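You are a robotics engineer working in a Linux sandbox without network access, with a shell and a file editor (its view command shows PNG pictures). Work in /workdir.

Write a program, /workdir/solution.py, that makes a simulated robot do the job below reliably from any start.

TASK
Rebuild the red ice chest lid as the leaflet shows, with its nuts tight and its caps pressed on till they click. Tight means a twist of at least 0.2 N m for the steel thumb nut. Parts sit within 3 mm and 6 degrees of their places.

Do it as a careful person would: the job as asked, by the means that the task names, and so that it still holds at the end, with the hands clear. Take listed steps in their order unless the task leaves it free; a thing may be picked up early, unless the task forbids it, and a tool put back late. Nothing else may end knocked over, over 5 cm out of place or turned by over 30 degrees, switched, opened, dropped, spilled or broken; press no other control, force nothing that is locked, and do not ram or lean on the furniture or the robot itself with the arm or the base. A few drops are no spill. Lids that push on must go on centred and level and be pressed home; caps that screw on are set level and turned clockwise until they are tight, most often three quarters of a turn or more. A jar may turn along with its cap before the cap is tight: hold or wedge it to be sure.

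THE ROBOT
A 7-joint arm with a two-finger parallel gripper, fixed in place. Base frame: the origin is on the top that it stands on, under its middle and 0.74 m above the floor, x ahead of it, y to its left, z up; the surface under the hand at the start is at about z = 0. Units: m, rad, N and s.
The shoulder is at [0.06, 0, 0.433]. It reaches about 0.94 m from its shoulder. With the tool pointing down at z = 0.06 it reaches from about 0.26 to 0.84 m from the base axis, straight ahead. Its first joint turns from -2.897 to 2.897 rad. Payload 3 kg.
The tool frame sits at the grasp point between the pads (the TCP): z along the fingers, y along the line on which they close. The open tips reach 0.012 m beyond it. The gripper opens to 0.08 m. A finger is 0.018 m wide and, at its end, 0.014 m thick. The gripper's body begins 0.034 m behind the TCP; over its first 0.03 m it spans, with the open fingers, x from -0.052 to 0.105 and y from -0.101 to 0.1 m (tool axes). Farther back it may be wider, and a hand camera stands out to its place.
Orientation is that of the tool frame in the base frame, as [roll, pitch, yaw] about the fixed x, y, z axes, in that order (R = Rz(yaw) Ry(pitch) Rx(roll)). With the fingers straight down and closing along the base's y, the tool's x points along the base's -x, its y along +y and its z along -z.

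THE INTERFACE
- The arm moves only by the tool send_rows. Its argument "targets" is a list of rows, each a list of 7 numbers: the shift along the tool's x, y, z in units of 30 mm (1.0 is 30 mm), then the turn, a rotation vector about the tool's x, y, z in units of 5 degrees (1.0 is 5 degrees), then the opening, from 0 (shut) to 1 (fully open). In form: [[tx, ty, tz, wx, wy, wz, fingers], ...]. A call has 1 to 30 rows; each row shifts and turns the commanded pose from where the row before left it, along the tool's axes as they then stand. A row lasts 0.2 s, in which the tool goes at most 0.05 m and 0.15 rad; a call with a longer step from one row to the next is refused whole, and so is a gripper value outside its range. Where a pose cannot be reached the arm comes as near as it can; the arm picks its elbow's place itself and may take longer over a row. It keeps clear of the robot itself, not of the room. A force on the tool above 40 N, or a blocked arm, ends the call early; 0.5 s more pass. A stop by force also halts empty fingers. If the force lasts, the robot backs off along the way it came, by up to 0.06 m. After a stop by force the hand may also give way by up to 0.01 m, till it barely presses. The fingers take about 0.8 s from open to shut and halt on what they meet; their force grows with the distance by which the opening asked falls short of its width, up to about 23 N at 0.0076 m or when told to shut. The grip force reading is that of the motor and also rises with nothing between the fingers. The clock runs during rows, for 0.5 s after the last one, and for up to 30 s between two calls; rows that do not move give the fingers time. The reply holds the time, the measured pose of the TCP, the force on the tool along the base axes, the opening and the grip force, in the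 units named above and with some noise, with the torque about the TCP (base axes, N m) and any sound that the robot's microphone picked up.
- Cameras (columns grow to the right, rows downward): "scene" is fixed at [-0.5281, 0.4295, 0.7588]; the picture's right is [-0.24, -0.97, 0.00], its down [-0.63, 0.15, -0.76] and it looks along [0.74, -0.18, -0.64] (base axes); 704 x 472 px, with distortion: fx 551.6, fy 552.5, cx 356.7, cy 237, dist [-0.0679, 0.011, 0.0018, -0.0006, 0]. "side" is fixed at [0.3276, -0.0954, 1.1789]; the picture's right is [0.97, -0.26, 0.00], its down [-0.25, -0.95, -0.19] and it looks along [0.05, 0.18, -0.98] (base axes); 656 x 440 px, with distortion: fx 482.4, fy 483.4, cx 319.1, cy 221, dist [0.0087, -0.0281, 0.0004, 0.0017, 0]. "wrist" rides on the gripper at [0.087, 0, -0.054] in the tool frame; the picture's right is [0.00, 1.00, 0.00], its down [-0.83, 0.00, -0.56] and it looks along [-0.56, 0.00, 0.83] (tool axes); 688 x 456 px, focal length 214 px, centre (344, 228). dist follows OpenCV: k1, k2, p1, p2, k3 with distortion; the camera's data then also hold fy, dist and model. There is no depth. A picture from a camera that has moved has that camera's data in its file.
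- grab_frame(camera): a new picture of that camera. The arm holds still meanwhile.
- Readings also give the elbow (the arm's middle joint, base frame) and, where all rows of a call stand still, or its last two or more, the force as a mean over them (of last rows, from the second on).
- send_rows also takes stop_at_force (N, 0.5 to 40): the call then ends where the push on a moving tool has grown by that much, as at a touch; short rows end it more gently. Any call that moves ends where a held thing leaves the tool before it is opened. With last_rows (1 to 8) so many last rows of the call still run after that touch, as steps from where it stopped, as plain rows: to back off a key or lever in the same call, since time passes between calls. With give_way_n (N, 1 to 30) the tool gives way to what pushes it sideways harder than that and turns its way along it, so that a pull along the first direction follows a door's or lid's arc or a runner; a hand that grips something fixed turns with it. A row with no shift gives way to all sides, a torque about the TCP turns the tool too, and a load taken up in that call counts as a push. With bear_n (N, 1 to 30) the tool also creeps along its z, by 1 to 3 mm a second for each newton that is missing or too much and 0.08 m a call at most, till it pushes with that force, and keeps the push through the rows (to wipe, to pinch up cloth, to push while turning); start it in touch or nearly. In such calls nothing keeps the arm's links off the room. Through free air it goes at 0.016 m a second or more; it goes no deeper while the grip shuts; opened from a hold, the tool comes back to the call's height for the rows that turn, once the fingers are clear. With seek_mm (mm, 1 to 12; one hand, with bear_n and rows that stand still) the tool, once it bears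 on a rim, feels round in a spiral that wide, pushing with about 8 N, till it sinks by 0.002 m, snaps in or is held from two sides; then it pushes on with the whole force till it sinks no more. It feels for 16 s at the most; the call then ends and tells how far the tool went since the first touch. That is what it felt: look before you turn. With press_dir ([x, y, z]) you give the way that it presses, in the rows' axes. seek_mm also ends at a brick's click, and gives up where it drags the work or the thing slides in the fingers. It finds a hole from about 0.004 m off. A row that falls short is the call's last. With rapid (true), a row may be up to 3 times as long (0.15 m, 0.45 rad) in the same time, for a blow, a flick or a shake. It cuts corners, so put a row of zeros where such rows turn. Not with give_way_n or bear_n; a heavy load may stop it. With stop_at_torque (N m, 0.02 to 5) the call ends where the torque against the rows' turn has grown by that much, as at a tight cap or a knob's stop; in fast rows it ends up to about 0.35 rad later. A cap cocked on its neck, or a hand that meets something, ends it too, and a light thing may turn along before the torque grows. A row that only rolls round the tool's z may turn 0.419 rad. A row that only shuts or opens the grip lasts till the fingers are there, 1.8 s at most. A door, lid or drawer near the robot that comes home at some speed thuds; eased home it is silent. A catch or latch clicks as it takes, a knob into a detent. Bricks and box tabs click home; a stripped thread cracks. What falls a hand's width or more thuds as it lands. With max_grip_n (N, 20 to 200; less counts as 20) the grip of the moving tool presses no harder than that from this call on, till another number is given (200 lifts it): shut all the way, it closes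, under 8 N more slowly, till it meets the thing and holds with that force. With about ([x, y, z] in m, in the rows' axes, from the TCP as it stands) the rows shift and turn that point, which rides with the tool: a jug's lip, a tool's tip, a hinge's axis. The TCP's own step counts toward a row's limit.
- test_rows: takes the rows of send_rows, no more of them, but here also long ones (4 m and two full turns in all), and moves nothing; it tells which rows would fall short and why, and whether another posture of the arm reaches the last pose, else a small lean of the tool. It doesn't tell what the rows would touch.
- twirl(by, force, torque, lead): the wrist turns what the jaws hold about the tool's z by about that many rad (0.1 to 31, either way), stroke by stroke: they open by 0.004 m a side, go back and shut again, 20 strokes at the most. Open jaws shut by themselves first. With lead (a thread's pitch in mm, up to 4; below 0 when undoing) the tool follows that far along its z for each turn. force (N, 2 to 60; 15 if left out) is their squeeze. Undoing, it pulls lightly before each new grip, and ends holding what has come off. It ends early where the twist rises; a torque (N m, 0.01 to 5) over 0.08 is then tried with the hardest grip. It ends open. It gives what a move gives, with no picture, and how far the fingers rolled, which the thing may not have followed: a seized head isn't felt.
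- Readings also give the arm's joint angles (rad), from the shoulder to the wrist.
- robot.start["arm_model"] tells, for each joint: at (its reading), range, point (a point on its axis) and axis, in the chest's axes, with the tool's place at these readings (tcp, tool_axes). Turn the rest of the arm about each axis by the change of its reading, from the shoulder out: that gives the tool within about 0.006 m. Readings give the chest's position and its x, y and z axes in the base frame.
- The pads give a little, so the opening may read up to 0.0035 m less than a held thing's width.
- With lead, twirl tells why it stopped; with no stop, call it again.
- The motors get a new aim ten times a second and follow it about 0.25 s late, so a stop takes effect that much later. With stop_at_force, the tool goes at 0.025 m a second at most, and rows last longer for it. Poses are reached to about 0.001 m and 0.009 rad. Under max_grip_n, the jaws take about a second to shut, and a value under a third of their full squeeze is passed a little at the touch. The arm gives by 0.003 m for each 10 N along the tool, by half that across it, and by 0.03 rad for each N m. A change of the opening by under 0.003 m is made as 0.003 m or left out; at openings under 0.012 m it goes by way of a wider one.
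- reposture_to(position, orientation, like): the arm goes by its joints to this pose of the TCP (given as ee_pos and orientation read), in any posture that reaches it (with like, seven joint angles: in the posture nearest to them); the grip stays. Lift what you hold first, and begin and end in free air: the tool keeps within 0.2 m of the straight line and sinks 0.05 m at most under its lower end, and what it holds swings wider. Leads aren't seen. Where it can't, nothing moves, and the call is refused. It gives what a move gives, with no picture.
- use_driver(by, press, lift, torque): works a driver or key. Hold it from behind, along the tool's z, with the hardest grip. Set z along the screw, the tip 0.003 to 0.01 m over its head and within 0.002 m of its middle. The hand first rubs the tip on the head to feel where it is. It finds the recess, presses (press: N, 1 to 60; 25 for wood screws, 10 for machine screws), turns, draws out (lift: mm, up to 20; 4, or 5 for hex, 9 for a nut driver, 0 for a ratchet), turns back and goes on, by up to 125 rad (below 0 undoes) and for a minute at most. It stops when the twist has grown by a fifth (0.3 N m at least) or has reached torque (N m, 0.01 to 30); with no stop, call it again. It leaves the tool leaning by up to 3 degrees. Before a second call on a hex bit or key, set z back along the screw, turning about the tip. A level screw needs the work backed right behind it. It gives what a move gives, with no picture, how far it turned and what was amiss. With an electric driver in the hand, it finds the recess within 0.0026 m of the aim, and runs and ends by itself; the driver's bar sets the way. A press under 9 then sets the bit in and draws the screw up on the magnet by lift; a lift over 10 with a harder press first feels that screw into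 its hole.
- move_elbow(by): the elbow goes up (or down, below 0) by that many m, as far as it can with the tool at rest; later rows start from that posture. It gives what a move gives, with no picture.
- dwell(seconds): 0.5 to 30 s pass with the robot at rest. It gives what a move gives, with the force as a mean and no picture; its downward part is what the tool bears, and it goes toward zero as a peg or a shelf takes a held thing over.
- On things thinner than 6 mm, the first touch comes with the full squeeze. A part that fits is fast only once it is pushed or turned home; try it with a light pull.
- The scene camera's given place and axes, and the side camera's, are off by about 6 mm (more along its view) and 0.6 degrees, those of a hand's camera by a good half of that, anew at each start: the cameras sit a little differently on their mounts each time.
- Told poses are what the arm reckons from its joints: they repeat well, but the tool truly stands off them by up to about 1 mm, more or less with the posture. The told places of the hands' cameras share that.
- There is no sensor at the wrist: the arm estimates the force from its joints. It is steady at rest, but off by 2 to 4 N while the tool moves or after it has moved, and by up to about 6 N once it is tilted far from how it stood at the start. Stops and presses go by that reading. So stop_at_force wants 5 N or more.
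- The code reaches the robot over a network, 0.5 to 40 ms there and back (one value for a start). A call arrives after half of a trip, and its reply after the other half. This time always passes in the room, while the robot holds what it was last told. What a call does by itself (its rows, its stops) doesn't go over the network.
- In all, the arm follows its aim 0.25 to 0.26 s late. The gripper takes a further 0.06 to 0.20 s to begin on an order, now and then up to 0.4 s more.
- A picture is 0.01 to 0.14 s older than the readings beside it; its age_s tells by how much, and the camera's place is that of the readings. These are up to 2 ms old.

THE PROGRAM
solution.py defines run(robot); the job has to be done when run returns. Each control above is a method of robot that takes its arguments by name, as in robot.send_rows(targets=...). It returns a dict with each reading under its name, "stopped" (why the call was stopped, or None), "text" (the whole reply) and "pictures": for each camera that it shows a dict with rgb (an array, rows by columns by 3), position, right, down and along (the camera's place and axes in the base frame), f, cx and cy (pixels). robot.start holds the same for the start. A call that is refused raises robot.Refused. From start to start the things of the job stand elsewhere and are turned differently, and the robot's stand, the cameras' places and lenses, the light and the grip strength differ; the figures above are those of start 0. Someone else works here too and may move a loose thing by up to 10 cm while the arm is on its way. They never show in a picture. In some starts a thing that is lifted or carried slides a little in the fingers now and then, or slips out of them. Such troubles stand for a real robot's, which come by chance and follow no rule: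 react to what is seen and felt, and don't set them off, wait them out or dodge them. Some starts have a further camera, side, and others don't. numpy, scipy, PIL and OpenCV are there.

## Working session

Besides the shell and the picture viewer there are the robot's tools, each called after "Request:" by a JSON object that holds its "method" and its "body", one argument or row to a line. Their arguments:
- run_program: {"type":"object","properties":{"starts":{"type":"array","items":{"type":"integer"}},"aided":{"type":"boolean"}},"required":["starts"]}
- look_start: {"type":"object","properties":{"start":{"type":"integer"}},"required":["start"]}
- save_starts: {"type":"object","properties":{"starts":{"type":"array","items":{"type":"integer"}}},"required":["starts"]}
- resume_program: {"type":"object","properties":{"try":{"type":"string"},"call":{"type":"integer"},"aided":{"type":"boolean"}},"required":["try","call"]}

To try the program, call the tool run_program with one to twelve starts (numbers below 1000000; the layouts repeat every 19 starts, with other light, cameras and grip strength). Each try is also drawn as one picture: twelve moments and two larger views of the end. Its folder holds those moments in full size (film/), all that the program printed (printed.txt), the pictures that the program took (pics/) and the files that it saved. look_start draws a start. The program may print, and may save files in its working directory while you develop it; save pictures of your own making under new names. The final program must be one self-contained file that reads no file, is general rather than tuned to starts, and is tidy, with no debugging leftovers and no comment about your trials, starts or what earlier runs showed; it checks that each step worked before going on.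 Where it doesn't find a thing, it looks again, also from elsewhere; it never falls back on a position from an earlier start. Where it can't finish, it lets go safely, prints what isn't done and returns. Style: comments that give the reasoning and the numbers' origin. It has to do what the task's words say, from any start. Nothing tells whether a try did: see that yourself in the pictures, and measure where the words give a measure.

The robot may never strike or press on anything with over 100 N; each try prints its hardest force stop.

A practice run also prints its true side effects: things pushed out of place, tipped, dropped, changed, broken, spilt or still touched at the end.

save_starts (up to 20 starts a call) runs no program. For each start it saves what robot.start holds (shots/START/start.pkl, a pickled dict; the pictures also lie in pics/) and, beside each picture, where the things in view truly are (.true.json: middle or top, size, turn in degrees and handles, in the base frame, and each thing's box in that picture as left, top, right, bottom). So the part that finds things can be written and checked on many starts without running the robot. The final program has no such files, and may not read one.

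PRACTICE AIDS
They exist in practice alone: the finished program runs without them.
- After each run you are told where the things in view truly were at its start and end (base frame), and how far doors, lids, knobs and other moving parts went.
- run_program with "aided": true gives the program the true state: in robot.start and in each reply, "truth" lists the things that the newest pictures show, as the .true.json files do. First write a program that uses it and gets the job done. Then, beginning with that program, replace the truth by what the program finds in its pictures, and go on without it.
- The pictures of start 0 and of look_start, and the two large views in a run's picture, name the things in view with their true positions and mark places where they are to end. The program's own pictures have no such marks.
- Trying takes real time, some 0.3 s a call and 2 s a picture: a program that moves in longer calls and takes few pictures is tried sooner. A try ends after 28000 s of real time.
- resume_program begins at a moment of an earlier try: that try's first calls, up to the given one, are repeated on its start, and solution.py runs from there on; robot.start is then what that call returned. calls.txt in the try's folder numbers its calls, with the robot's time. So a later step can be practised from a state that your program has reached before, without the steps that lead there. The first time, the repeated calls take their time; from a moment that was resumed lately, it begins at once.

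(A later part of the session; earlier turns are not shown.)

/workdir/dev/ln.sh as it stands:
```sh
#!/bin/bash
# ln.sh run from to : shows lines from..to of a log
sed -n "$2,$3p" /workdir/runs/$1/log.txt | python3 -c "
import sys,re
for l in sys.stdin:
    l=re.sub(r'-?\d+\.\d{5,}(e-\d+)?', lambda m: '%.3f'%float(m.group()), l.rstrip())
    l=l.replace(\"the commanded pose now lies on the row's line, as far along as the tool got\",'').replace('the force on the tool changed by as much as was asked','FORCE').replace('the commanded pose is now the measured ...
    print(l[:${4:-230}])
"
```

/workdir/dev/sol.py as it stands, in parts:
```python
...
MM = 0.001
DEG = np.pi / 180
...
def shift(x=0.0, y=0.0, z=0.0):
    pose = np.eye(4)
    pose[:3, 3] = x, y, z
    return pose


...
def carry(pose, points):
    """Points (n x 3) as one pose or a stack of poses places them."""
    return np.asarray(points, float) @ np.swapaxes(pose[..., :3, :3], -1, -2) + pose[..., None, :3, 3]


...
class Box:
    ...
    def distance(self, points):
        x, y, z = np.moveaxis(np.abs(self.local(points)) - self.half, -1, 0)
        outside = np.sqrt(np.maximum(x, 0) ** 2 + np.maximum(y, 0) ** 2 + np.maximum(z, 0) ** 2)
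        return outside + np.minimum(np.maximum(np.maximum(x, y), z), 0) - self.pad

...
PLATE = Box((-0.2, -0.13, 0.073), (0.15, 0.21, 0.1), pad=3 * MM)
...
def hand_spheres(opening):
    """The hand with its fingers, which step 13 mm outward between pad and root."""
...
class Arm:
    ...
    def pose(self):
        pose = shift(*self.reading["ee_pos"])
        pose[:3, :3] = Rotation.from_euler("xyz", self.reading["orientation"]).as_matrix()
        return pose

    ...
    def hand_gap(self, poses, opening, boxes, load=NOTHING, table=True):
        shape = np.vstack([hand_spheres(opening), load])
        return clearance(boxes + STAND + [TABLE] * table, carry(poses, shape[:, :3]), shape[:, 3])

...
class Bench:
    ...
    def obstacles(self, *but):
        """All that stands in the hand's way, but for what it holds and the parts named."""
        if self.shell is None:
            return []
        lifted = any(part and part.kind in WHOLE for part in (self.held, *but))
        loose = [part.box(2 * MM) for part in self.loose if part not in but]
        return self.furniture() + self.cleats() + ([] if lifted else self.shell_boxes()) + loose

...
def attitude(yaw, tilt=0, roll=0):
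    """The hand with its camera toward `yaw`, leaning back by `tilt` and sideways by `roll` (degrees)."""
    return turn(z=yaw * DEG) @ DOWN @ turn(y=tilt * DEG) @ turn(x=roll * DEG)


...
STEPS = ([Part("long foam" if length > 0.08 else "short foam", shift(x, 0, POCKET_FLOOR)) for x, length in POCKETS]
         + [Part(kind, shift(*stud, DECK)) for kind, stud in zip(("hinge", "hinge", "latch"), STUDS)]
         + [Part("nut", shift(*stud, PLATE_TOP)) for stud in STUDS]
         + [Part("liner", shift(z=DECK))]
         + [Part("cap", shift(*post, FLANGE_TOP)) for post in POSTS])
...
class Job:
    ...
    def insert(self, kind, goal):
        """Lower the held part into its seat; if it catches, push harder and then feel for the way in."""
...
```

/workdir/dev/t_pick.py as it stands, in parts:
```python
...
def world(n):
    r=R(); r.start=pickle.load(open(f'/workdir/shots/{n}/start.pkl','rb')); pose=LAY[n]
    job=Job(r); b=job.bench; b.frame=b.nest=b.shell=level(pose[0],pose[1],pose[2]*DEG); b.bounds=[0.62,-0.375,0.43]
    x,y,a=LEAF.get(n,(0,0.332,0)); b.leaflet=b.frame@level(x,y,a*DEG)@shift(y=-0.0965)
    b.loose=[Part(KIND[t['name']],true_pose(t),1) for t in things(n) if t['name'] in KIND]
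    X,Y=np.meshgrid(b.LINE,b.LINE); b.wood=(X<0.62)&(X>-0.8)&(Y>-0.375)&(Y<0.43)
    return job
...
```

```bash
cd /workdir; for n in 1 2 13 9 12 4; do echo "--- $n"; L=$(grep -n "DRAG\|PICKED" runs/021_start$n/log.txt | head -1 | cut -d: -f1); bash dev/ln.sh 021_start$n $L 200 200 | grep -v "inhand\|grab_frame"; done
```

```text
--- 1
# DRAG long foam [ 0.44 -0.46] (array([ 0., 0.,-1.]),array([15.  ,25.98]))
11 t23 rows [0,0,0,0,0,0,0,1] -> [0.3821,-0.2482,0.1023] F [0.61,-2.91,1.33] T [0.34,0.1,0.06] op 0.0 28.1
12 t28 repo [0.44,-0.455,0.117] -> [0.4395,-0.455,0.1173] F [-0.3,0,-0.7] T [-0.03,-0.13,0.16] op 0.0 27.9 q [-0.86,0.66,-0.01,2.01,0.03,0.47,0.15]
# inspect [('long foam',0.96,92)] [-0.74  0.18  0.  ]
14 t29 rows [0.5,-0.5,51.0,0,0,0,0,3] -> [0.4396,-0.4548,0.0667] F [-0.2,-0.5,0.8] T [0.09,-0.09,0.09] op 0.0 28.5
15 t30 rows [0,0,20,0,0,0,0,1] 8 -> [0.4394,-0.4547,0.0468] F [-1.8,-1.3,0.5] T [0.19,-0.22,0.1] op 0.0 28.0
16 t32 rows [0,0,6.0,0,0,0,0,4] -> [0.4394,-0.4547,0.0412] F [-0.8,-2.6,2.7] T [0.29,-0.02,0.16] op 0.0 28.8
# touch [ 0.14  0.12 -1.3 ]
17 t34 rows [15.0,26.0,0,0,0,0,0,7] 15 -> [0.4547,-0.4295,0.0405] F [-2.1,-1.1,1.9] T [0.14,-0.19,0.15] op 0.0 28.1
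18 t35 rows [0,0,-75.0,0,0,0,0,5] -> [0.454,-0.429,0.1157] F [-0.2,-1.8,-1.1] T [0.26,-0.05,0.1] op 0.0 28.0
# DRAGGED long foam expected [ 454.7  -429.5    15.25] -99.837 truth ([0.45,-0.438,0.015],-100,0)
# WALL back [0.16]
20 t40 repo [0.454,-0.429,0.145] -> [0.4536,-0.4286,0.145] F [-2.0,-0.3,-1.4] T [0.03,-0.22,0.16] op 0.0 28.4 q [-0.79,0.58,-0.03,2.08,0.04,0.49,0.19]
21 t43 repo [0.071,-0.493,0.22] -> [0.0708,-0.4935,0.2204] F [0.1,-0.6,0.3] T [0.17,-0.03,0.12] op 0.0 27.8 q [-1.55,0.22,0,2.42,0.01,0.5,-1.57]
22 t44 repo [0.031,-0.562,0.2] -> [0.0305,-0.5625,0.1999] F [-0.2,-0.6,1.6] T [0.03,0.06,0.03] op 0.0 27.5 q [-1.6,0.41,-0.02,2.17,0.02,0.56,-1.65]
23 t45 rows [0,0,0,0,0,0,20,1] -> [0.0306,-0.5624,0.1999] F [-0.23,-0.69,1.63] T [0.04,0.07,0.04] op 0.02 0.0
24 t48 rows [0,-40,0,0,0,0,20,11] 7 -> [0.031,-0.5995,0.1996] F [0,0.1,1.7] T [0.07,0,0.03] op 0.02 0.1 <<stopped in row 11: FORCE; >>
# WALL back stopped in row 11: FORCE;  [360.31 337.13 199.6 ]
25 t49 rows [0,37.1,0,0,0,0,20,2] -> [0.031,-0.5622,0.2005] F [-0.8,-2.2,0.9] T [0.27,-0.07,0.15] op 0.02 0.0
# WALL right [inf]
--- 2
# DRAG hinge [ 0.9  -0.02] (array([ 0.53, 0.22,-0.82]),array([ -65.  ,-112.58]))
11 t26 rows [0,0,0,0,0,0,0,1] -> [0.4449,-0.0714,0.1375] F [0.37,-0.19,0.09] T [0.26,0.06,-0.11] op 0.0 19.8
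12 t29 repo [0.657,-0.053,0.1] -> [0.6573,-0.0532,0.1007] F [-0.5,0.3,-0.6] T [-0.2,-0.16,-0.14] op 0.0 20.1 q [-0.46,0.74,0.31,2.09,-0.25,0.16,-2.93]
13 t30 repo [0.824,-0.132,0.113] -> [0.8241,-0.1323,0.112] F [1.4,2.4,1.6] T [-0.25,0.19,0.0] op 0.0 19.7 q [-0.71,1.2,0.61,1.47,-0.39,0.17,-2.63]
14 t32 repo [0.864,-0.062,0.093] -> [0.8634,-0.0651,0.0927] F [3.5,1.2,1.9] T [-0.32,0.25,0.2] op 0.0 19.8 q [-0.51,1.3,0.54,1.27,-0.38,0.19,-2.53]
# inspect [('hinge',0.75,170)] [-0.34 -3.52  0.  ]
16 t34 rows [3.2,0.6,50.8,0,0,0,0,3] -> [0.8933,-0.0546,0.0517] F [1.2,1.5,1.6] T [-0.11,0.11,0.08] op 0.0 19.5
17 t35 rows [0,0,20,0,0,0,0,1] 8 -> [0.9033,-0.0502,0.0354] F [0.6,0.4,0.5] T [-0.06,0.04,0.02] op 0.0 19.2
18 t37 rows [-1.6,3.1,4.9,0,0,0,0,4] -> [0.9037,-0.0504,0.0304] F [1.7,1.7,3.3] T [-0.07,-0.01,0.09] op 0.0 19.9
# touch [-0.09 -0.9  -0.93]
19 t43 rows [32.5,111.1,-59.2,0,0,0,0,27] 15 -> [0.8374,-0.163,0.0303] F [0.4,1.3,4.6] T [0.03,0.1,0.03] op 0.0 19.8
20 t44 rows [0,0,-75.0,0,0,0,0,5] -> [0.7985,-0.1789,0.0908] F [1.8,1.3,1.3] T [-0.02,0.13,0.22] op 0.0 18.9
# DRAGGED hinge expected [ 823.32 -143.06    6.  ] 145.397 truth ([0.83,-0.135,0.006],141.0,0)
--- 13
# DRAG hinge [ 0.88 -0.06] (array([ 0.17, 0.19,-0.97]),array([-15.53,-57.96]))
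11 t30 rows [0,0,0,0,0,0,0,1] -> [0.4457,-0.0719,0.1371] F [0.43,-3.56,-1.16] T [0.33,-0.04,0.06] op 0.0 27.4
12 t33 repo [0.654,-0.107,0.123] -> [0.6541,-0.1073,0.1229] F [1.2,-2.2,-0.4] T [0.23,0.03,0.08] op 0.0 27.3 q [-0.28,0.66,0.09,2.01,0.05,0.42,-3.04]
13 t35 repo [0.803,-0.142,0.12] -> [0.8033,-0.1424,0.1193] F [1.5,-2.0,-1.5] T [0.12,0.12,-0.03] op 0.0 27.4 q [-0.32,1.04,0.14,1.32,0.18,0.68,-2.8]
14 t36 repo [0.843,-0.073,0.1] -> [0.8429,-0.0729,0.0994] F [0.7,-2.3,2.5] T [0.09,0.01,0.12] op 0.0 27.6 q [-0.21,1.19,0.13,1.09,0.15,0.73,-2.68]
# inspect [('hinge',0.78,170)] [0.58 1.03 0.  ]
16 t37 rows [-0.3,-2.1,51.4,0,0,0,0,3] -> [0.8528,-0.0616,0.0508] F [0,0.3,0.9] T [-0.08,0.1,-0.11] op 0.0 27.7
17 t39 rows [0,0,20,0,0,0,0,1] 8 -> [0.8567,-0.0575,0.0311] F [0.9,-1.6,-1.1] T [0.14,0.11,0.05] op 0.0 27.1
18 t40 rows [0,1.6,5.8,0,0,0,0,3] -> [0.8574,-0.0582,0.0268] F [1.8,-2.2,3.3] T [0.12,0.28,0.12] op 0.0 27.3
# touch [ 0.39 -0.58 -0.41]
19 t43 rows [27.2,51.6,-13.8,0,0,0,0,12] 15 -> [0.8415,-0.1156,0.0253] F [0.4,-0.5,0.0] T [0.02,0.07,0.02] op 0.0 27.6
20 t44 rows [0,0,-75.0,0,0,0,0,5] -> [0.8278,-0.1303,0.0977] F [1.3,-1.4,-2.4] T [0.13,0.19,0.05] op 0.0 27.6
# DRAGGED hinge expected [ 855.07 -114.96    6.  ] 58.034 truth ([0.866,-0.08,0.006],61.0,0)
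# WALL back [inf]
--- 9
# DRAG long foam [0.3  0.44] (array([-0., 0.,-1.]),array([ 15.  ,-25.98]))
11 t22 rows [0,0,0,0,0,0,0,1] -> [0.2293,0.292,0.0938] F [-1.37,0.33,0.26] T [-0.32,-0.1,0.15] op 0.0 23.5
12 t24 repo [0.298,0.436,0.118] -> [0.2979,0.4366,0.1175] F [-2.5,-0.3,1.1] T [0.18,-0.36,0.11] op 0.0 23.1 q [1.09,0.5,-0.01,2.36,0.01,0.28,-0.03]
# inspect [('long foam',1.0,96)] [ 0.91 -0.88  0.  ]
14 t25 rows [0.4,-1.2,51.0,0,0,0,0,3] -> [0.2992,0.4356,0.0662] F [-1.4,1.0,1.2] T [-0.18,-0.01,0.04] op 0.0 23.3
15 t26 rows [0,0,20,0,0,0,0,1] 8 -> [0.2988,0.4347,0.0464] F [-2.0,0.1,0.6] T [-0.2,-0.18,-0.02] op 0.0 23.5
16 t27 rows [0,0,6.0,0,0,0,0,4] -> [0.2987,0.4353,0.0412] F [-1.2,-0.3,0.7] T [-0.17,-0.05,0.09] op 0.0 23.3
# touch [-0.21  0.18 -1.3 ]
17 t29 rows [16.3,-25.2,0,0,0,0,0,7] 15 -> [0.3141,0.4096,0.0406] F [-1.4,1.5,3.4] T [-0.06,0.1,0.03] op 0.0 23.3
18 t31 rows [0,0,-75.0,0,0,0,0,5] -> [0.3142,0.409,0.115] F [-2.5,-0.2,-0.1] T [0.04,-0.05,0.26] op 0.0 23.6
# DRAGGED long foam expected [314.1  409.6   15.25] 93.334 truth ([0.304,0.429,0.015],93.0,0)
# DRAG long foam [0.17 0.43] (array([-0., 0.,-1.]),array([-25.98,-15.  ]))
20 t34 rows [0,0,0,0,0,0,0,1] -> [0.3142,0.4092,0.1149] F [-2.5,-0.12,0.07] T [0.04,-0.06,0.27] op 0.0 23.7
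21 t35 repo [0.172,0.426,0.118] -> [0.1711,0.4263,0.1179] F [-1.1,0.5,0.8] T [0.14,0,0.23] op 0.0 23.7 q [1.29,0.42,0.01,2.54,-0.04,0.18,0.01]
# inspect [('long foam',0.93,89)] [ 0.78 -0.34  0.  ]
23 t36 rows [0.2,-0.8,51.0,0,0,0,0,3] -> [0.1726,0.4256,0.0663] F [-0.8,0.3,1.1] T [-0.07,0.03,0.21] op 0.0 23.0
24 t37 rows [0,0,20,0,0,0,0,1] 8 -> [0.1725,0.4256,0.0461] F [-1.1,-0.2,1.1] T [0,0.09,0.24] op 0.0 23.7
25 t39 rows [0,0,6.0,0,0,0,0,4] -> [0.1732,0.4256,0.041] F [-2.4,-1.2,2.4] T [-0.01,0,0.28] op 0.0 23.0
# touch [ 0.42 -0.06 -1.5 ]
26 t40 rows [20.5,21.9,0,0,0,0,0,6] 15 -> [0.1465,0.4107,0.0407] F [-1.6,1.7,0.8] T [-0.16,0.03,0.15] op 0.0 23.5
27 t42 rows [0,0,-75.0,0,0,0,0,5] -> [0.1465,0.4099,0.1155] F [-1.5,0.8,0.4] T [-0.14,0.12,0.13] op 0.0 23.4
# DRAGGED long foam expected [146.5  410.7   15.25] 87.164 truth ([0.156,0.419,0.015],87.0,0)
29 t44 rows [0,0,0,0,0,0,38.0,1] -> [0.1464,0.4101,0.1152] F [-1.48,0.72,0.61] T [-0.14,0.13,0.12] op 0.038 0.1
30 t46 repo [0.246,0.232,0.078] -> [0.2453,0.2318,0.0773] F [-0.6,1.3,0.5] T [-0.02,0.13,0.23] op 0.038 0.1 q [0.76,0.43,0.1,2.71,0.07,0.37,0.07]
31 t48 repo [0.211,0.094,0.079] -> [0.2106,0.0944,0.0792] F [-1.2,0.6,-0.3] T [0.04,0.2,-0.06] op 0.038 0.1 q [0.19,0.46,0.18,2.82,0.21,0.61,0.08]
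# inspect [('nut',1.0,88)] [ 0.9  -0.87  0.  ]
33 t49 rows [-0.6,-0.9,39.4,0,0,0,38.0,2] -> [0.1845,0.0913,0.0492] F [-1.4,0.6,1.4] T [-0.06,-0.08,0.23] op 0.038 0.1
34 t50 rows [0,0,35.0,0,0,0,38.0,2] 6 -> [0.1632,0.089,0.0259] F [-1.0,-0.2,1.2] T [0.05,0.09,0.04] op 0.038 0.0 <<out of reach,approached as far as the arm can: row 2 (row 2: the arm would meet the r
35 t51 rows [0.3,0.3,3.0,0,0.1,-0.2,38.0,1] 9.0 -> [0.1632,0.089,0.026] F [-1.0,-0.2,1.2] T [0.06,0.08,0.03] op 0.038 0.0
# FAILED the fingers did not get down to the nut
36 t53 rows [0,0,-75.0,0,0,0,38.0,4] -> [0.2135,0.0933,0.0807] F [-1.8,-0.2,1.9] T [0,-0.22,-0.14] op 0.038 0.0
--- 12
# DRAG cap [0.18 0.12] (array([-0.56,-0.11,-0.82]),array([130.,  0.]))
11 t25 rows [0,0,0,0,0,0,0,1] -> [0.2296,0.2922,0.0934] F [-0.93,-0.7,-0.48] T [0.03,-0.19,0.02] op 0.0 24.5
12 t27 repo [0.221,0.129,0.093] -> [0.2207,0.1292,0.0935] F [-0.7,-0.1,0.4] T [-0.06,-0.23,0.06] op 0.0 24.5 q [0.25,0.36,0.26,2.85,0.2,0.52,0.13]
# inspect [('cap',0.75,18)] [ 0.96 -0.11  0.  ]
14 t28 rows [1.5,-0.3,51.2,0,0,0,0,3] -> [0.191,0.1235,0.052] F [-0.7,-0.2,1.9] T [-0.02,-0.18,-0.05] op 0.0 23.6
15 t30 rows [0,0,20,0,0,0,0,1] 8 -> [0.1793,0.1208,0.0359] F [-0.3,-1.4,0.4] T [0.02,-0.18,0.01] op 0.0 23.8
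16 t31 rows [-3.4,0,4.9,0,0,0,0,4] -> [0.1806,0.1212,0.0322] F [-0.5,-1.2,7.2] T [0.04,-0.18,-0.03] op 0.0 24.1
# touch [1.12 0.4  0.21]
17 t37 rows [-104.5,-24.8,-73.2,0,0,0,0,26] 15 -> [0.3095,0.1199,0.0298] F [-2.0,-1.2,-0.4] T [-0.03,-0.31,0.02] op 0.0 24.1
18 t38 rows [0,0,-75.0,0,0,0,0,5] -> [0.3514,0.1274,0.0913] F [-2.0,-1.9,0.3] T [0.04,-0.35,-0.07] op 0.0 24.5
# DRAGGED cap expected [309.98 119.99   8.5 ] -9.000 truth ([0.197,0.122,0.009],-92.0,90)
--- 4
# DRAG short foam [ 0.54 -0.4 ] (array([-0., 0.,-1.]),array([ 21.21,-21.21]))
12 t23 rows [0,0,0,0,0,0,0,1] -> [0.4073,-0.2267,0.094] F [1.37,0.15,-1.67] T [0.05,0.02,-0.05] op 0.0 22.3
13 t26 repo [0.543,-0.402,0.118] -> [0.5428,-0.402,0.1174] F [1.8,-0.8,0.3] T [0.12,0.17,-0.08] op 0.0 23.4 q [-0.7,0.74,0,1.87,0,0.54,-0.97]
# inspect [('short foam',0.77,60)] [-1.14 -0.07  0.  ]
15 t27 rows [1.1,0.2,51.0,0,0,0,0,3] -> [0.5425,-0.4022,0.067] F [0.2,0.4,-0.2] T [-0.05,-0.17,0.15] op 0.0 22.8
16 t28 rows [0,0,20,0,0,0,0,1] 8 -> [0.5419,-0.4018,0.0464] F [1.6,-0.3,0.1] T [0.1,0.03,-0.02] op 0.0 22.8
17 t29 rows [0,0,6.0,0,0,0,0,4] -> [0.542,-0.4018,0.0408] F [1.5,-0.7,1.5] T [0.12,0.1,0.17] op 0.0 23.0
# touch [ 0.14  0.27 -1.7 ]
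18 t31 rows [-14.5,-26.2,0,0,0,0,0,6] 15 -> [0.5627,-0.4235,0.0406] F [1.9,0.4,0.3] T [-0.05,0.09,0.11] op 0.0 22.7
19 t33 rows [0,0,-75.0,0,0,0,0,5] -> [0.5625,-0.4233,0.1152] F [1.3,-0.1,-0.8] T [0.26,0.21,0.04] op 0.0 22.5
# DRAGGED short foam expected [ 562.7  -423.5    15.25] 95.677 truth ([0.547,-0.408,0.015],96.0,0)
# DRAG hinge [ 0.37 -0.07] (array([-0., 0.,-1.]),array([30., 0.]))
21 t36 rows [0,0,0,0,0,0,0,1] -> [0.5628,-0.4235,0.1154] F [1.24,-0.2,-0.42] T [0.26,0.18,0.01] op 0.0 22.8
22 t37 repo [0.512,-0.225,0.087] -> [0.5119,-0.2246,0.0867] F [1.4,-1.2,1.6] T [0.28,-0.02,0.13] op 0.0 22.4 q [-0.49,0.6,0.02,2.31,-0.05,0.23,-0.94]
23 t39 repo [0.373,-0.07,0.095] -> [0.3722,-0.0703,0.0954] F [2.0,-0.5,-0.7] T [0.26,0.21,-0.11] op 0.0 22.2 q [-0.22,0.39,-0.01,2.88,-0.06,-0.13,-0.92]
# inspect [('hinge',0.89,193)] [-1.15 -0.1   0.  ]
25 t40 rows [0.9,0.7,51.0,0,0,0,0,3] -> [0.3717,-0.0704,0.0442] F [2.0,-1.8,-1.2] T [0.29,0.21,0.26] op 0.0 22.6
26 t41 rows [0,0,20,0,0,0,0,1] 8 -> [0.3714,-0.0706,0.024] F [1.0,-1.3,0.8] T [0.21,0.03,0.27] op 0.0 23.0
27 t43 rows [0,0,6.0,0,0,0,0,4] -> [0.3714,-0.0705,0.018] F [1.0,-1.0,0.8] T [0.12,0.1,0.27] op 0.0 22.4
# touch [-0.17  0.08 -2.  ]
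28 t44 rows [-21.9,-20.5,0,0,0,0,0,6] 15 -> [0.4014,-0.0702,0.0182] F [0.6,-0.2,-0.8] T [-0.06,0.01,-0.03] op 0.0 22.4
29 t46 rows [0,0,-75.0,0,0,0,0,5] -> [0.4017,-0.0699,0.0934] F [2.5,-2.2,-1.8] T [0.28,0.2,-0.17] op 0.0 22.2
# DRAGGED hinge expected [403.68 -65.72   6.  ] -26.956 truth ([0.442,-0.083,0.006],-29.0,0)
# DRAG latch [ 0.04 -0.22] (array([-0., 0.,-1.]),array([-23.29,-86.93]))
31 t48 rows [0,0,0,0,0,0,0,1] -> [0.4017,-0.07,0.0933] F [2.56,-2.22,-2.05] T [0.27,0.2,-0.17] op 0.0 22.4
32 t51 repo [0.26,-0.214,0.093] -> [0.2596,-0.2144,0.0927] F [0,-1.4,-0.8] T [0.39,0.08,0.1] op 0.0 21.9 q [-1.22,0.42,0.09,2.79,-1.16,0.02,-0.93]
33 t53 repo [0.037,-0.217,0.095] -> [0.0363,-0.2173,0.0948] F [1.0,-1.0,0.6] T [0.28,0.05,0.13] op 0.0 22.6 q [-2.22,0.42,0.19,2.8,-2.25,0.1,-0.96]
# inspect [('latch',0.66,143)] [0.95 0.17 0.  ]
35 t54 rows [-0.5,-0.8,51.0,0,0,0,0,3] -> [0.0377,-0.2169,0.044] F [0,-1.9,-0.3] T [0.13,-0.1,0.2] op 0.0 23.2
36 t56 rows [0,0,20,0,0,0,0,1] 8 -> [0.0378,-0.2173,0.0235] F [0.5,-2.8,1.0] T [0.28,0.01,0.17] op 0.0 22.2
37 t57 rows [0,0,6.0,0,0,0,0,3] -> [0.0374,-0.2177,0.0202] F [0.3,-2.1,6.6] T [0.26,-0.11,0.13] op 0.0 22.7
# touch [-0.27 -0.53  0.2 ]
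38 t58 rows [89.1,-12.5,0,0,0,0,0,19] 15 -> [0.0345,-0.228,0.0201] F [-0.8,-1.2,4.3] T [0.35,-0.19,0.16] op 0.0 22.4 <<stopped in row 4: FORCE; >>
39 t60 rows [0,0,-75.0,0,0,0,0,5] -> [0.0359,-0.2286,0.0929] F [1.6,-0.1,-2.2] T [0.1,0.14,0.01] op 0.0 22.7
# DRAGGED latch expected [  31.8  -222.64    7.5 ] -153.160 truth ([0.035,-0.217,0.008],-153.0,0)
# DRAG nut [ 0.12 -0.24] (array([-0., 0.,-1.]),array([-63.64,-63.64]))
41 t63 rows [0,0,0,0,0,0,0,1] -> [0.0359,-0.2286,0.0929] F [1.6,-0.14,-2.03] T [0.09,0.15,0.01] op 0.0 22.8
42 t64 repo [0.121,-0.243,0.105] -> [0.1216,-0.2428,0.1048] F [2.6,-0.6,0.0] T [0.2,0.13,0.05] op 0.0 22.0 q [-1.85,0.37,0.17,2.8,-1.92,0.07,-1.05]
# inspect [('nut',0.86,84)] [0.08 0.64 0.  ]
44 t65 rows [-0.6,0.1,51.0,0,0,0,0,3] -> [0.1213,-0.2427,0.0539] F [2.3,0.1,-0.8] T [0.22,0.25,0.08] op 0.0 22.3
45 t66 rows [0,0,20,0,0,0,0,1] 8 -> [0.1213,-0.2427,0.0338] F [2.6,-0.5,0.7] T [0.33,0.07,0.02] op 0.0 22.9
46 t68 rows [0,0,6.0,0,0,0,0,3] -> [0.1212,-0.2427,0.0299] F [2.0,0.2,6.9] T [0.24,0.07,0.08] op 0.0 22.7
# touch [ 0.12 -0.34 -0.1 ]
47 t69 rows [78.7,43.6,0,0,0,0,0,19] 15 -> [0.1131,-0.2499,0.0301] F [1.9,-1.0,0.4] T [0.28,0.29,0.12] op 0.0 0.1 <<stops so far: 1,the hardest at 40 N | stopped in row 4: the force on the tool passed
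48 t70 rows [0,0,-75.0,0,0,0,0,5] -> [0.1132,-0.2497,0.1058] F [1.4,0.6,-0.7] T [0.09,0.06,0.06] op 0.0 0.0 <<stops so far: 1,the hardest at 40 N>>
# DRAGGED nut expected [ 113.1 -249.9    9. ] 44.000 truth ([0.116,-0.248,0.009],44.0,0)
# DRAG cap [ 0.21 -0.33] (array([ 0., 0.,-1.]),array([ -7.76,-28.98]))
50 t73 rows [0,0,0,0,0,0,0,1] -> [0.1131,-0.25,0.1055] F [1.3,0.41,-0.5] T [0.14,0.07,0.04] op 0.0 0.1 <<stops so far: 1,the hardest at 40 N>>
51 t76 repo [0.207,-0.334,0.104] -> [0.2073,-0.3339,0.1041] F [-0.1,-1.3,-2.6] T [-0.05,-0.05,0.02] op 0.0 0.0 q [-1.16,0.38,0,2.76,-0.04,0,-1.09] <<stops so far: 1,the hardest at 40 N>>
# inspect [('cap',0.94,48)] [-0.88  1.03  0.  ]
53 t77 rows [0.9,1.0,51.0,0,0,0,0,3] -> [0.2059,-0.3329,0.0532] F [1.8,-0.2,-0.6] T [-0.02,0.15,0.03] op 0.0 0.1 <<stops so far: 1,the hardest at 40 N>>
54 t79 rows [0,0,20,0,0,0,0,1] 8 -> [0.2058,-0.3328,0.033] F [3.2,-0.6,0.2] T [0.18,0.31,0.05] op 0.0 0.0 <<stops so far: 1,the hardest at 40 N>>
55 t80 rows [0,0,6.0,0,0,0,0,3] -> [0.2061,-0.3334,0.0287] F [2.1,1.1,6.0] T [0.1,0.25,0.12] op 0.0 0.2 <<stops so far: 1,the hardest at 40 N>>
# touch [-0.02 -0.43 -0.3 ]
56 t81 rows [6.7,-29.2,0,0,0,0,0,6] 15 -> [0.206,-0.3364,0.0287] F [1.5,1.1,4.5] T [0.18,0.16,-0.08] op 0.0 0.2 <<stops so far: 1,the hardest at 40 N | stopped in row 2: FORCE; >>
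57 t82 rows [0,0,-75.0,0,0,0,0,5] -> [0.2055,-0.3363,0.1022] F [1.0,0.1,-0.1] T [0.12,0.06,-0.03] op 0.0 0.0 <<stops so far: 1,the hardest at 40 N>>
# DRAGGED cap expected [ 206.  -336.4    8.5] 38.000 truth ([0.206,-0.339,0.009],38.0,0)
# DRAG liner [ 0.67 -0.23] (array([-0., 0.,-1.]),array([ 0.,30.]))
59 t85 rows [0,0,0,0,0,0,0,1] -> [0.2053,-0.3362,0.1022] F [1.15,0.22,0.06] T [0.13,0.06,-0.03] op 0.0 0.0 <<stops so far: 1,the hardest at 40 N>>
60 t87 repo [0.671,-0.233,0.118] -> [0.6709,-0.2322,0.118] F [1.9,0.9,0.2] T [-0.13,0.09,-0.08] op 0.0 0.1 q [-0.37,0.79,0.01,1.76,-0.01,0.59,-1.07] <<stops so far: 1,the hardest at 40 N>>
# inspect [('liner',0.69,190)] [-0.29  0.84  0.  ]
62 t88 rows [-0.3,0.8,51.0,0,0,0,0,3] -> [0.6705,-0.232,0.0667] F [1.4,1.2,0.1] T [-0.02,-0.02,0.06] op 0.0 0.0 <<stops so far: 1,the hardest at 40 N>>
63 t90 rows [0,0,20,0,0,0,0,1] 8 -> [0.6707,-0.2319,0.0474] F [1.6,0.3,2.3] T [0.1,0.14,0.2] op 0.0 0.1 <<stops so far: 1,the hardest at 40 N>>
64 t91 rows [0,0,6.0,0,0,0,0,4] -> [0.6711,-0.232,0.0434] F [1.7,1.1,5.8] T [0.02,0.12,0.18] op 0.0 0.2 <<stops so far: 1,the hardest at 40 N>>
# touch [0.39 0.16 0.4 ]
65 t93 rows [-19.7,22.6,0,0,0,0,0,7] 15 -> [0.6709,-0.2036,0.0437] F [1.7,-1.8,4.8] T [0.21,0.24,0.02] op 0.0 0.1 <<stops so far: 1,the hardest at 40 N>>
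66 t94 rows [0,0,-75.0,0,0,0,0,5] -> [0.6706,-0.2022,0.116] F [2.2,-0.3,0.7] T [0.18,-0.1,-0.05] op 0.0 0.1 <<stops so far: 1,the hardest at 40 N>>
# DRAGGED liner expected [ 670.9 -203.6   15.5] -98.755 truth ([0.67,-0.204,0.016],-99.0,0)
```

```bash
cd /workdir; grep -n "STROKE\|TEST" runs/021_start7/log.txt | cut -c1-200;  L=$(grep -n "STROKE" runs/021_start7/log.txt | tail -1 | cut -d: -f1); bash dev/ln.sh 021_start7 $((L-1)) 500 170 | grep -v grab_frame
```

```text
171:# STROKE 0.8055555555555556 None ([0.086, -0.429, 0.022], 180.0, 0)
176:# STROKE 1.6111111111111112 None ([0.086, -0.429, 0.022], 180.0, 0)
181:# STROKE 2.416666666666667 None ([0.086, -0.429, 0.022], 180.0, 0)
186:# STROKE 3.2222222222222223 None ([0.086, -0.429, 0.022], 180.0, 0)
191:# STROKE 4.027777777777778 None ([0.086, -0.429, 0.022], 180.0, 0)
196:# STROKE 4.833333333333333 None ([0.086, -0.429, 0.022], 180.0, 0)
201:# STROKE 4.96065728780685 None ([0.086, -0.429, 0.022], 180.0, 0)
206:# STROKE 5.0879812422803665 None ([0.086, -0.429, 0.022], 180.0, 0)
211:# STROKE 5.215305196753883 None ([0.086, -0.429, 0.022], 180.0, 0)
216:# STROKE 5.3426291512274 None ([0.086, -0.429, 0.022], 180.0, 0)
221:# STROKE 5.469953105700917 None ([0.086, -0.429, 0.022], 180.0, 0)
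226:# STROKE 5.5972770601744335 None ([0.086, -0.429, 0.022], 180.0, 0)
231:# STROKE 5.72460101464795 None ([0.086, -0.429, 0.022], 180.0, 0)
236:# STROKE 5.851924969121467 None ([0.086, -0.429, 0.022], 180.0, 0)
241:# STROKE 5.979248923594984 None ([0.086, -0.429, 0.022], 180.0, 0)
246:# STROKE 6.086519441356267 stopped in row 3: the torque grew by the amount asked; the commanded pose is now the measured one ([0.086, -0.429, 0.022], 180.0, 0)
255:# TEST 0 6 ([0.101, -0.414, 0.022], 170.0, 0)
264:# TEST 0 1 ([0.101, -0.414, 0.022], 170.0, 0)
274:# TEST 3 6 ([0.101, -0.414, 0.022], 170.0, 0)
284:# TEST 3 1 ([0.101, -0.414, 0.022], 170.0, 0)
294:# TEST 5 6 ([0.102, -0.414, 0.022], 170.0, 0)
303:# TEST 0 6 ([0.102, -0.414, 0.022], 169.0, 0)
159 t245 rows [0,0,0,0,0,45.8,0,3] 0.3 -> [0.1712,-0.5061,0.0558] F [0,0.9,-0.4] T [-0.25,-0.18,-0.12] op 0.0236 34.5 <<stopped in row 3: the torque grew by the amount as
# STROKE 6.087 stopped in row 3: the torque grew by the amount asked;  ([0.086,-0.429,0.022],180,0)
160 t247 rows [0,0,0,0,0,0,32.0,1] -> [0.1712,-0.5062,0.0558] F [-0.3,1.19,-0.44] T [-0.2,-0.09,-0.06] op 0.0315 0.0
161 t248 rows [0,0,0.8,0,0,-38.6,32.0,3] -> [0.1716,-0.506,0.0554] F [-1.3,-0.1,-1.3] T [0,-0.12,0.01] op 0.0315 0.1
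162 t249 rows [0,0,0,0,0,0,0,1] 200 -> [0.1716,-0.5061,0.0554] F [-0.29,-0.08,-0.34] T [0.02,-0.06,-0.1] op 0.0239 35.3
163 t250 dwell 0.5 -> [0.1716,-0.5061,0.0554] F [0.01,-0.17,-0.28] T [0.05,0.06,-0.02] op 0.0239 35.3
164 t252 rows [0,0,0,0,0,20.1,0,6] -> [0.1713,-0.5062,0.0555] F [-1.2,-0.2,-0.4] T [-0.14,0.13,0.49] op 0.0236 35.3
165 t253 dwell 0.5 -> [0.1713,-0.5061,0.0555] F [-1.57,0.15,-0.07] T [-0.1,0.19,0.35] op 0.0236 35.2
166 t254 rows [0,0,0,0,0,0,32.0,1] -> [0.1714,-0.5061,0.0555] F [-0.89,0.55,-0.32] T [-0.14,-0.01,0.17] op 0.0315 0.1
# TEST 0 6 ([0.101,-0.414,0.022],170,0)
168 t254 rows [0,0,0,0,0,0,32.0,1] -> [0.1713,-0.5061,0.0555] F [-0.74,0.63,-0.35] T [-0.16,-0.02,0.17] op 0.0315 0.3
169 t255 rows [0,0,0,0,0,-20.1,32.0,2] -> [0.1706,-0.5066,0.0553] F [-0.6,1.2,-0.6] T [-0.21,0.01,0.02] op 0.0315 0.0
170 t256 rows [0,0,0,0,0,0,0,1] 200 -> [0.1712,-0.506,0.0556] F [-1.45,0.47,-0.49] T [-0.01,0.09,0.02] op 0.0239 35.4
171 t257 dwell 0.5 -> [0.1712,-0.506,0.0556] F [-1.78,0.31,-0.6] T [-0.08,0.02,-0.04] op 0.0239 35.1
172 t258 rows [0,0,0,0,0,20.1,0,1] -> [0.1708,-0.5063,0.0557] F [-2.6,1.5,0.7] T [-0.09,-0.2,0.18] op 0.0236 34.8
173 t259 dwell 0.5 -> [0.171,-0.5063,0.0557] F [-1.94,0.51,-0.41] T [-0.06,-0.18,0.0] op 0.0236 35.0
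174 t261 rows [0,0,0,0,0,0,32.0,1] -> [0.171,-0.5063,0.0556] F [-1.16,0.45,-0.78] T [-0.06,-0.08,0.08] op 0.0315 0.0
# TEST 0 1 ([0.101,-0.414,0.022],170,0)
176 t261 rows [0,0,0,0,0,0,32.0,1] -> [0.171,-0.5063,0.0556] F [-1.03,0.49,-0.81] T [-0.08,-0.09,0.05] op 0.0315 0.1
177 t262 rows [0,0,0,0,0,-20.1,32.0,2] -> [0.1712,-0.5067,0.0545] F [0,0.9,0.1] T [-0.01,-0.05,-0.04] op 0.0315 0.1
178 t264 rows [0,0,0,0,0,0,0,1] 200 -> [0.1715,-0.5064,0.0547] F [-0.31,1.1,-1.0] T [0,0.04,0.02] op 0.0239 35.1
179 t264 rows [0,0,3.0,0,0,0,0,1] -> [0.1715,-0.5065,0.0547] F [-1.3,3.7,7.2] T [0.04,0.02,0.06] op 0.0239 34.8
180 t265 dwell 0.5 -> [0.1714,-0.5065,0.0547] F [-1.48,3.93,6.98] T [-0.04,0,0.0] op 0.0239 35.0
181 t267 rows [0,0,0,0,0,20.1,0,6] -> [0.171,-0.5073,0.0541] F [-2.0,-0.6,2.7] T [0.07,-0.13,0.24] op 0.0236 34.2
182 t268 dwell 0.5 -> [0.171,-0.5072,0.0541] F [-1.71,-0.72,2.45] T [0.13,-0.17,0.08] op 0.0236 34.9
183 t270 rows [0,0,0,0,0,0,32.0,1] -> [0.1714,-0.5064,0.0523] F [-1.59,1.05,-0.37] T [-0.24,-0.11,0.11] op 0.0315 0.0
# TEST 3 6 ([0.101,-0.414,0.022],170,0)
185 t270 rows [0,0,0,0,0,0,32.0,1] -> [0.1714,-0.5064,0.0523] F [-1.69,1.67,-1.2] T [-0.23,-0.1,0.1] op 0.0315 0.0
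186 t271 rows [0,0,-3.0,0,0,-20.1,32.0,2] -> [0.1711,-0.5065,0.0549] F [-0.8,0.1,-0.3] T [0.01,-0.06,-0.08] op 0.0315 0.0
187 t272 rows [0,0,0,0,0,0,0,1] 200 -> [0.171,-0.5064,0.0547] F [0.03,0.09,-0.05] T [0.02,0.01,0.08] op 0.0239 34.8
188 t273 rows [0,0,3.0,0,0,0,0,1] -> [0.171,-0.5065,0.0547] F [-1.0,3.4,8.2] T [0.04,-0.06,0.02] op 0.0239 34.5
189 t274 dwell 0.5 -> [0.171,-0.5065,0.0547] F [-0.72,2.97,7.72] T [0.07,-0.02,0.03] op 0.0239 34.8
190 t275 rows [0,0,0,0,0,20.1,0,1] -> [0.1709,-0.5074,0.0538] F [-0.4,-0.2,2.6] T [-0.23,0.01,0.26] op 0.0238 34.9
191 t276 dwell 0.5 -> [0.1709,-0.5073,0.0538] F [-0.34,-0.2,2.57] T [-0.19,0.14,0.15] op 0.0236 34.4
192 t277 rows [0,0,0,0,0,0,32.0,1] -> [0.1708,-0.5073,0.0537] F [-0.48,1.47,-0.76] T [-0.18,-0.02,0.04] op 0.0315 0.0
# TEST 3 1 ([0.101,-0.414,0.022],170,0)
194 t278 rows [0,0,0,0,0,0,32.0,1] -> [0.1709,-0.5073,0.0537] F [-0.54,1.51,-0.84] T [-0.2,-0.03,0.04] op 0.0315 0.1
195 t279 rows [0,0,-3.0,0,0,-20.1,32.0,2] -> [0.1715,-0.5061,0.0551] F [-2.1,-0.6,0.0] T [0.05,-0.18,0.18] op 0.0315 0.1
196 t280 rows [0,0,0,0,0,0,0,1] 200 -> [0.1713,-0.5061,0.0551] F [-2.03,-0.36,0.39] T [-0.08,-0.03,0.23] op 0.0239 35.2
197 t280 rows [0,0,5.0,0,0,0,0,1] -> [0.1713,-0.5062,0.0551] F [-3.4,4.2,13.1] T [0.04,-0.06,0.18] op 0.0239 35.7
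198 t282 dwell 0.5 -> [0.1714,-0.5062,0.055] F [-3.6,4.43,13.6] T [0.03,-0.02,0.16] op 0.0239 34.2
199 t283 rows [0,0,0,0,0,20.1,0,6] -> [0.1711,-0.5073,0.0527] F [-1.4,1.9,5.6] T [-0.11,-0.08,0.2] op 0.0236 34.9
200 t284 dwell 0.5 -> [0.1711,-0.5073,0.0527] F [-1.24,1.49,5.24] T [-0.13,-0.12,0.14] op 0.0236 35.0
201 t286 rows [0,0,0,0,0,0,32.0,1] -> [0.1711,-0.5072,0.0526] F [-1.29,1.73,-0.81] T [-0.14,-0.08,0.05] op 0.0315 0.1
# TEST 5 6 ([0.102,-0.414,0.022],170,0)
203 t287 rows [0,0,0,0,0,0,32.0,1] -> [0.171,-0.5072,0.0527] F [-1.35,1.71,-0.84] T [-0.14,-0.08,0.04] op 0.0315 0.0
204 t288 rows [0,0,-5.0,0,0,-20.1,32.0,2] -> [0.1706,-0.5061,0.0552] F [-0.7,0.3,-0.7] T [-0.07,-0.03,0.14] op 0.0315 0.1
205 t289 rows [0,0,0,0,0,0,0,1] 200 -> [0.1707,-0.5061,0.0551] F [-0.82,0.94,0.01] T [-0.08,0,0.18] op 0.0239 34.9
206 t290 dwell 0.5 -> [0.1707,-0.5061,0.0551] F [-0.7,1.22,0.34] T [-0.17,-0.01,0.15] op 0.0239 35.4
207 t292 rows [0,0,0,0,0,20.1,0,6] -> [0.171,-0.5064,0.0551] F [-2.6,0.1,0.3] T [-0.15,-0.02,0.32] op 0.0236 35.3
208 t293 dwell 0.5 -> [0.171,-0.5064,0.0551] F [-2.37,0.28,0.44] T [-0.2,-0.11,0.28] op 0.0236 35.8
209 t294 rows [0,0,0,0,0,0,32.0,1] -> [0.171,-0.5064,0.0551] F [-1.92,0.71,0.3] T [-0.18,-0.12,0.08] op 0.0315 0.1
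# TEST 0 6 ([0.102,-0.414,0.022],169.0,0)
```

```bash
cd /workdir; grep -n "out of reach" runs/021_start9/log.txt | cut -c150-500; cat > /tmp/dbg.py <<'E'
import sys; sys.path.insert(0,'/workdir/dev')
from t_pick import *
job=world(9); arm=job.arm
T=shift(0.1632,0.089,0.0259)@attitude(185,43); S=hand_spheres(0.038); P=carry(T,S[:,:3]); g=PLATE.distance(P)-S[:,3]; print('stop gap',g.min(),S[g.argmin()],T[:3,2])
for n,kind,w in ((9,'nut',24),(12,'cap',17.5),(7,'cap',17.5),(5,'nut',24)):
    job=world(n); b=job.bench; arm=job.arm
    p=min([p for p in b.loose if p.kind==kind],key=lambda p:PLATE.distance(p.pose[:3,3])); b.loose=[p]
    b.mounted=STEPS[:9] if kind=='nut' else STEPS[:11]
    if n in (5,7): b.mounted=[]
    print(n,kind,p.pose[:2,3])
    for rolls,asides,backs in (((0,),(0,),(0,)),((0,),(0,),(4,)),((0,),(-20,20),(0,4)),((-8,8),(0,),(0,4)),((-14,14),(0,),(0,4))):
        R=[]
        for z,tilt,roll,aside,back in product((16,19,22),(15,20,25,30,35,40,43,46,49),rolls,asides,backs):
            op=(w+6+2*abs(aside)+30*abs(np.sin(roll*DEG)))*MM
            T=np.array([shift(*p.pose[:2,3],z*MM)@attitude(yaw,tilt,roll)@shift(0,aside*MM,-back*MM) for yaw in range(0,360,5)])
            g=arm.hand_gap(T,op,b.obstacles(p),table=False); gt=arm.hand_gap(T,op,[],table=True)
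            g=np.where(gt>0,g,-1); R.append((round(g.max()*1e3,1),z,tilt,roll,aside,back,5*int(g.argmax())))
        print('   ',sorted(R)[::-1][:4])
E
cd dev; python3 /tmp/dbg.py
```

```text
t of reach, approached as far as the arm can: row 2 (row 2: the arm would meet the robot's body; short by 0.003 m and 0.0 rad)>>
stop gap 0.009256424924519252 [ 0.09  0.   -0.06  0.02] [-0.68 -0.06 -0.73]
9 nut [0.16 0.09]
    [(np.float64(0.7), 22, 40, 0, 0, 0, 190), (np.float64(0.5), 22, 35, 0, 0, 0, 185), (np.float64(-1.9), 22, 43, 0, 0, 0, 190), (np.float64(-2.1), 19, 40, 0, 0, 0, 190)]
    [(np.float64(1.8), 22, 35, 0, 0, 4, 185), (np.float64(0.4), 22, 40, 0, 0, 4, 190), (np.float64(0.3), 22, 30, 0, 0, 4, 180), (np.float64(-0.8), 19, 35, 0, 0, 4, 185)]
    [(np.float64(1.8), 22, 35, 0, 20, 4, 185), (np.float64(0.8), 22, 40, 0, -20, 0, 190), (np.float64(0.7), 22, 43, 0, -20, 4, 195), (np.float64(0.7), 22, 40, 0, -20, 4, 190)]
    [(np.float64(4.6), 22, 40, -8, 0, 4, 175), (np.float64(3.5), 22, 35, -8, 0, 4, 180), (np.float64(2.5), 22, 43, -8, 0, 4, 195), (np.float64(1.9), 19, 40, -8, 0, 4, 175)]
    [(np.float64(6.9), 22, 43, -14, 0, 4, 180), (np.float64(5.5), 22, 40, -14, 0, 4, 180), (np.float64(4.8), 22, 46, -14, 0, 4, 175), (np.float64(4.0), 22, 43, -14, 0, 0, 175)]
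12 cap [0.18 0.12]
    [(np.float64(-3.3), 22, 49, 0, 0, 0, 155), (np.float64(-3.3), 16, 49, 0, 0, 0, 150), (np.float64(-3.7), 22, 46, 0, 0, 0, 155), (np.float64(-4.3), 19, 43, 0, 0, 0, 155)]
    [(np.float64(0.8), 19, 49, 0, 0, 4, 150), (np.float64(-0.6), 16, 49, 0, 0, 4, 150), (np.float64(-1.9), 22, 49, 0, 0, 4, 155), (np.float64(-2.1), 22, 46, 0, 0, 4, 155)]
    [(np.float64(-2.0), 19, 49, 0, -20, 4, 155), (np.float64(-3.0), 16, 49, 0, -20, 4, 155), (np.float64(-4.3), 22, 35, 0, -20, 4, 165), (np.float64(-4.7), 22, 49, 0, -20, 4, 160)]
    [(np.float64(0.6), 19, 49, -8, 0, 4, 155), (np.float64(0.4), 22, 49, -8, 0, 4, 155), (np.float64(0.4), 16, 46, -8, 0, 4, 155), (np.float64(0.3), 16, 49, -8, 0, 4, 155)]
    [(np.float64(1.6), 22, 49, -14, 0, 4, 160), (np.float64(1.4), 22, 46, -14, 0, 4, 160), (np.float64(1.1), 19, 46, -14, 0, 4, 160), (np.float64(1.0), 19, 43, -14, 0, 4, 160)]
7 cap [-0.01 -0.14]
    [(np.float64(7.5), 22, 49, 0, 0, 0, 80), (np.float64(6.6), 22, 46, 0, 0, 0, 80), (np.float64(5.4), 22, 43, 0, 0, 0, 85), (np.float64(4.5), 19, 49, 0, 0, 0, 75)]
    [(np.float64(10.1), 22, 49, 0, 0, 4, 80), (np.float64(9.3), 22, 46, 0, 0, 4, 85), (np.float64(8.3), 22, 43, 0, 0, 4, 85), (np.float64(7.1), 19, 49, 0, 0, 4, 80)]
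    [(np.float64(10.5), 22, 49, 0, 20, 4, 80), (np.float64(10.5), 22, 49, 0, -20, 4, 100), (np.float64(9.3), 22, 46, 0, 20, 4, 80), (np.float64(9.3), 22, 46, 0, -20, 4, 85)]
    [(np.float64(9.9), 22, 49, 8, 0, 4, 75), (np.float64(9.9), 22, 49, -8, 0, 4, 105), (np.float64(8.9), 22, 46, 8, 0, 4, 80), (np.float64(8.9), 22, 46, -8, 0, 4, 85)]
    [(np.float64(9.4), 22, 49, 14, 0, 4, 70), (np.float64(9.4), 22, 49, -14, 0, 4, 110), (np.float64(8.0), 22, 46, 14, 0, 4, 70), (np.float64(8.0), 22, 46, -14, 0, 4, 110)]
5 nut [ 0.17 -0.06]
    [(np.float64(5.4), 22, 43, 0, 0, 0, 165), (np.float64(4.8), 22, 46, 0, 0, 0, 160), (np.float64(3.9), 22, 40, 0, 0, 0, 165), (np.float64(3.3), 22, 49, 0, 0, 0, 155)]
    [(np.float64(8.3), 22, 43, 0, 0, 4, 165), (np.float64(7.6), 22, 46, 0, 0, 4, 165), (np.float64(6.9), 22, 40, 0, 0, 4, 180), (np.float64(5.5), 22, 49, 0, 0, 4, 160)]
    [(np.float64(8.5), 22, 49, 0, -20, 4, 160), (np.float64(8.5), 22, 46, 0, -20, 4, 195), (np.float64(8.5), 22, 43, 0, -20, 4, 195), (np.float64(8.1), 22, 43, 0, 20, 4, 170)]
    [(np.float64(11.7), 22, 49, -8, 0, 4, 195), (np.float64(9.5), 22, 46, -8, 0, 4, 195), (np.float64(9.3), 19, 49, -8, 0, 4, 200), (np.float64(8.6), 22, 49, -8, 0, 0, 200)]
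    [(np.float64(11.8), 22, 49, -14, 0, 4, 200), (np.float64(9.9), 19, 49, -14, 0, 4, 205), (np.float64(9.2), 22, 46, -14, 0, 4, 200), (np.float64(8.4), 22, 49, -14, 0, 0, 205)]
```

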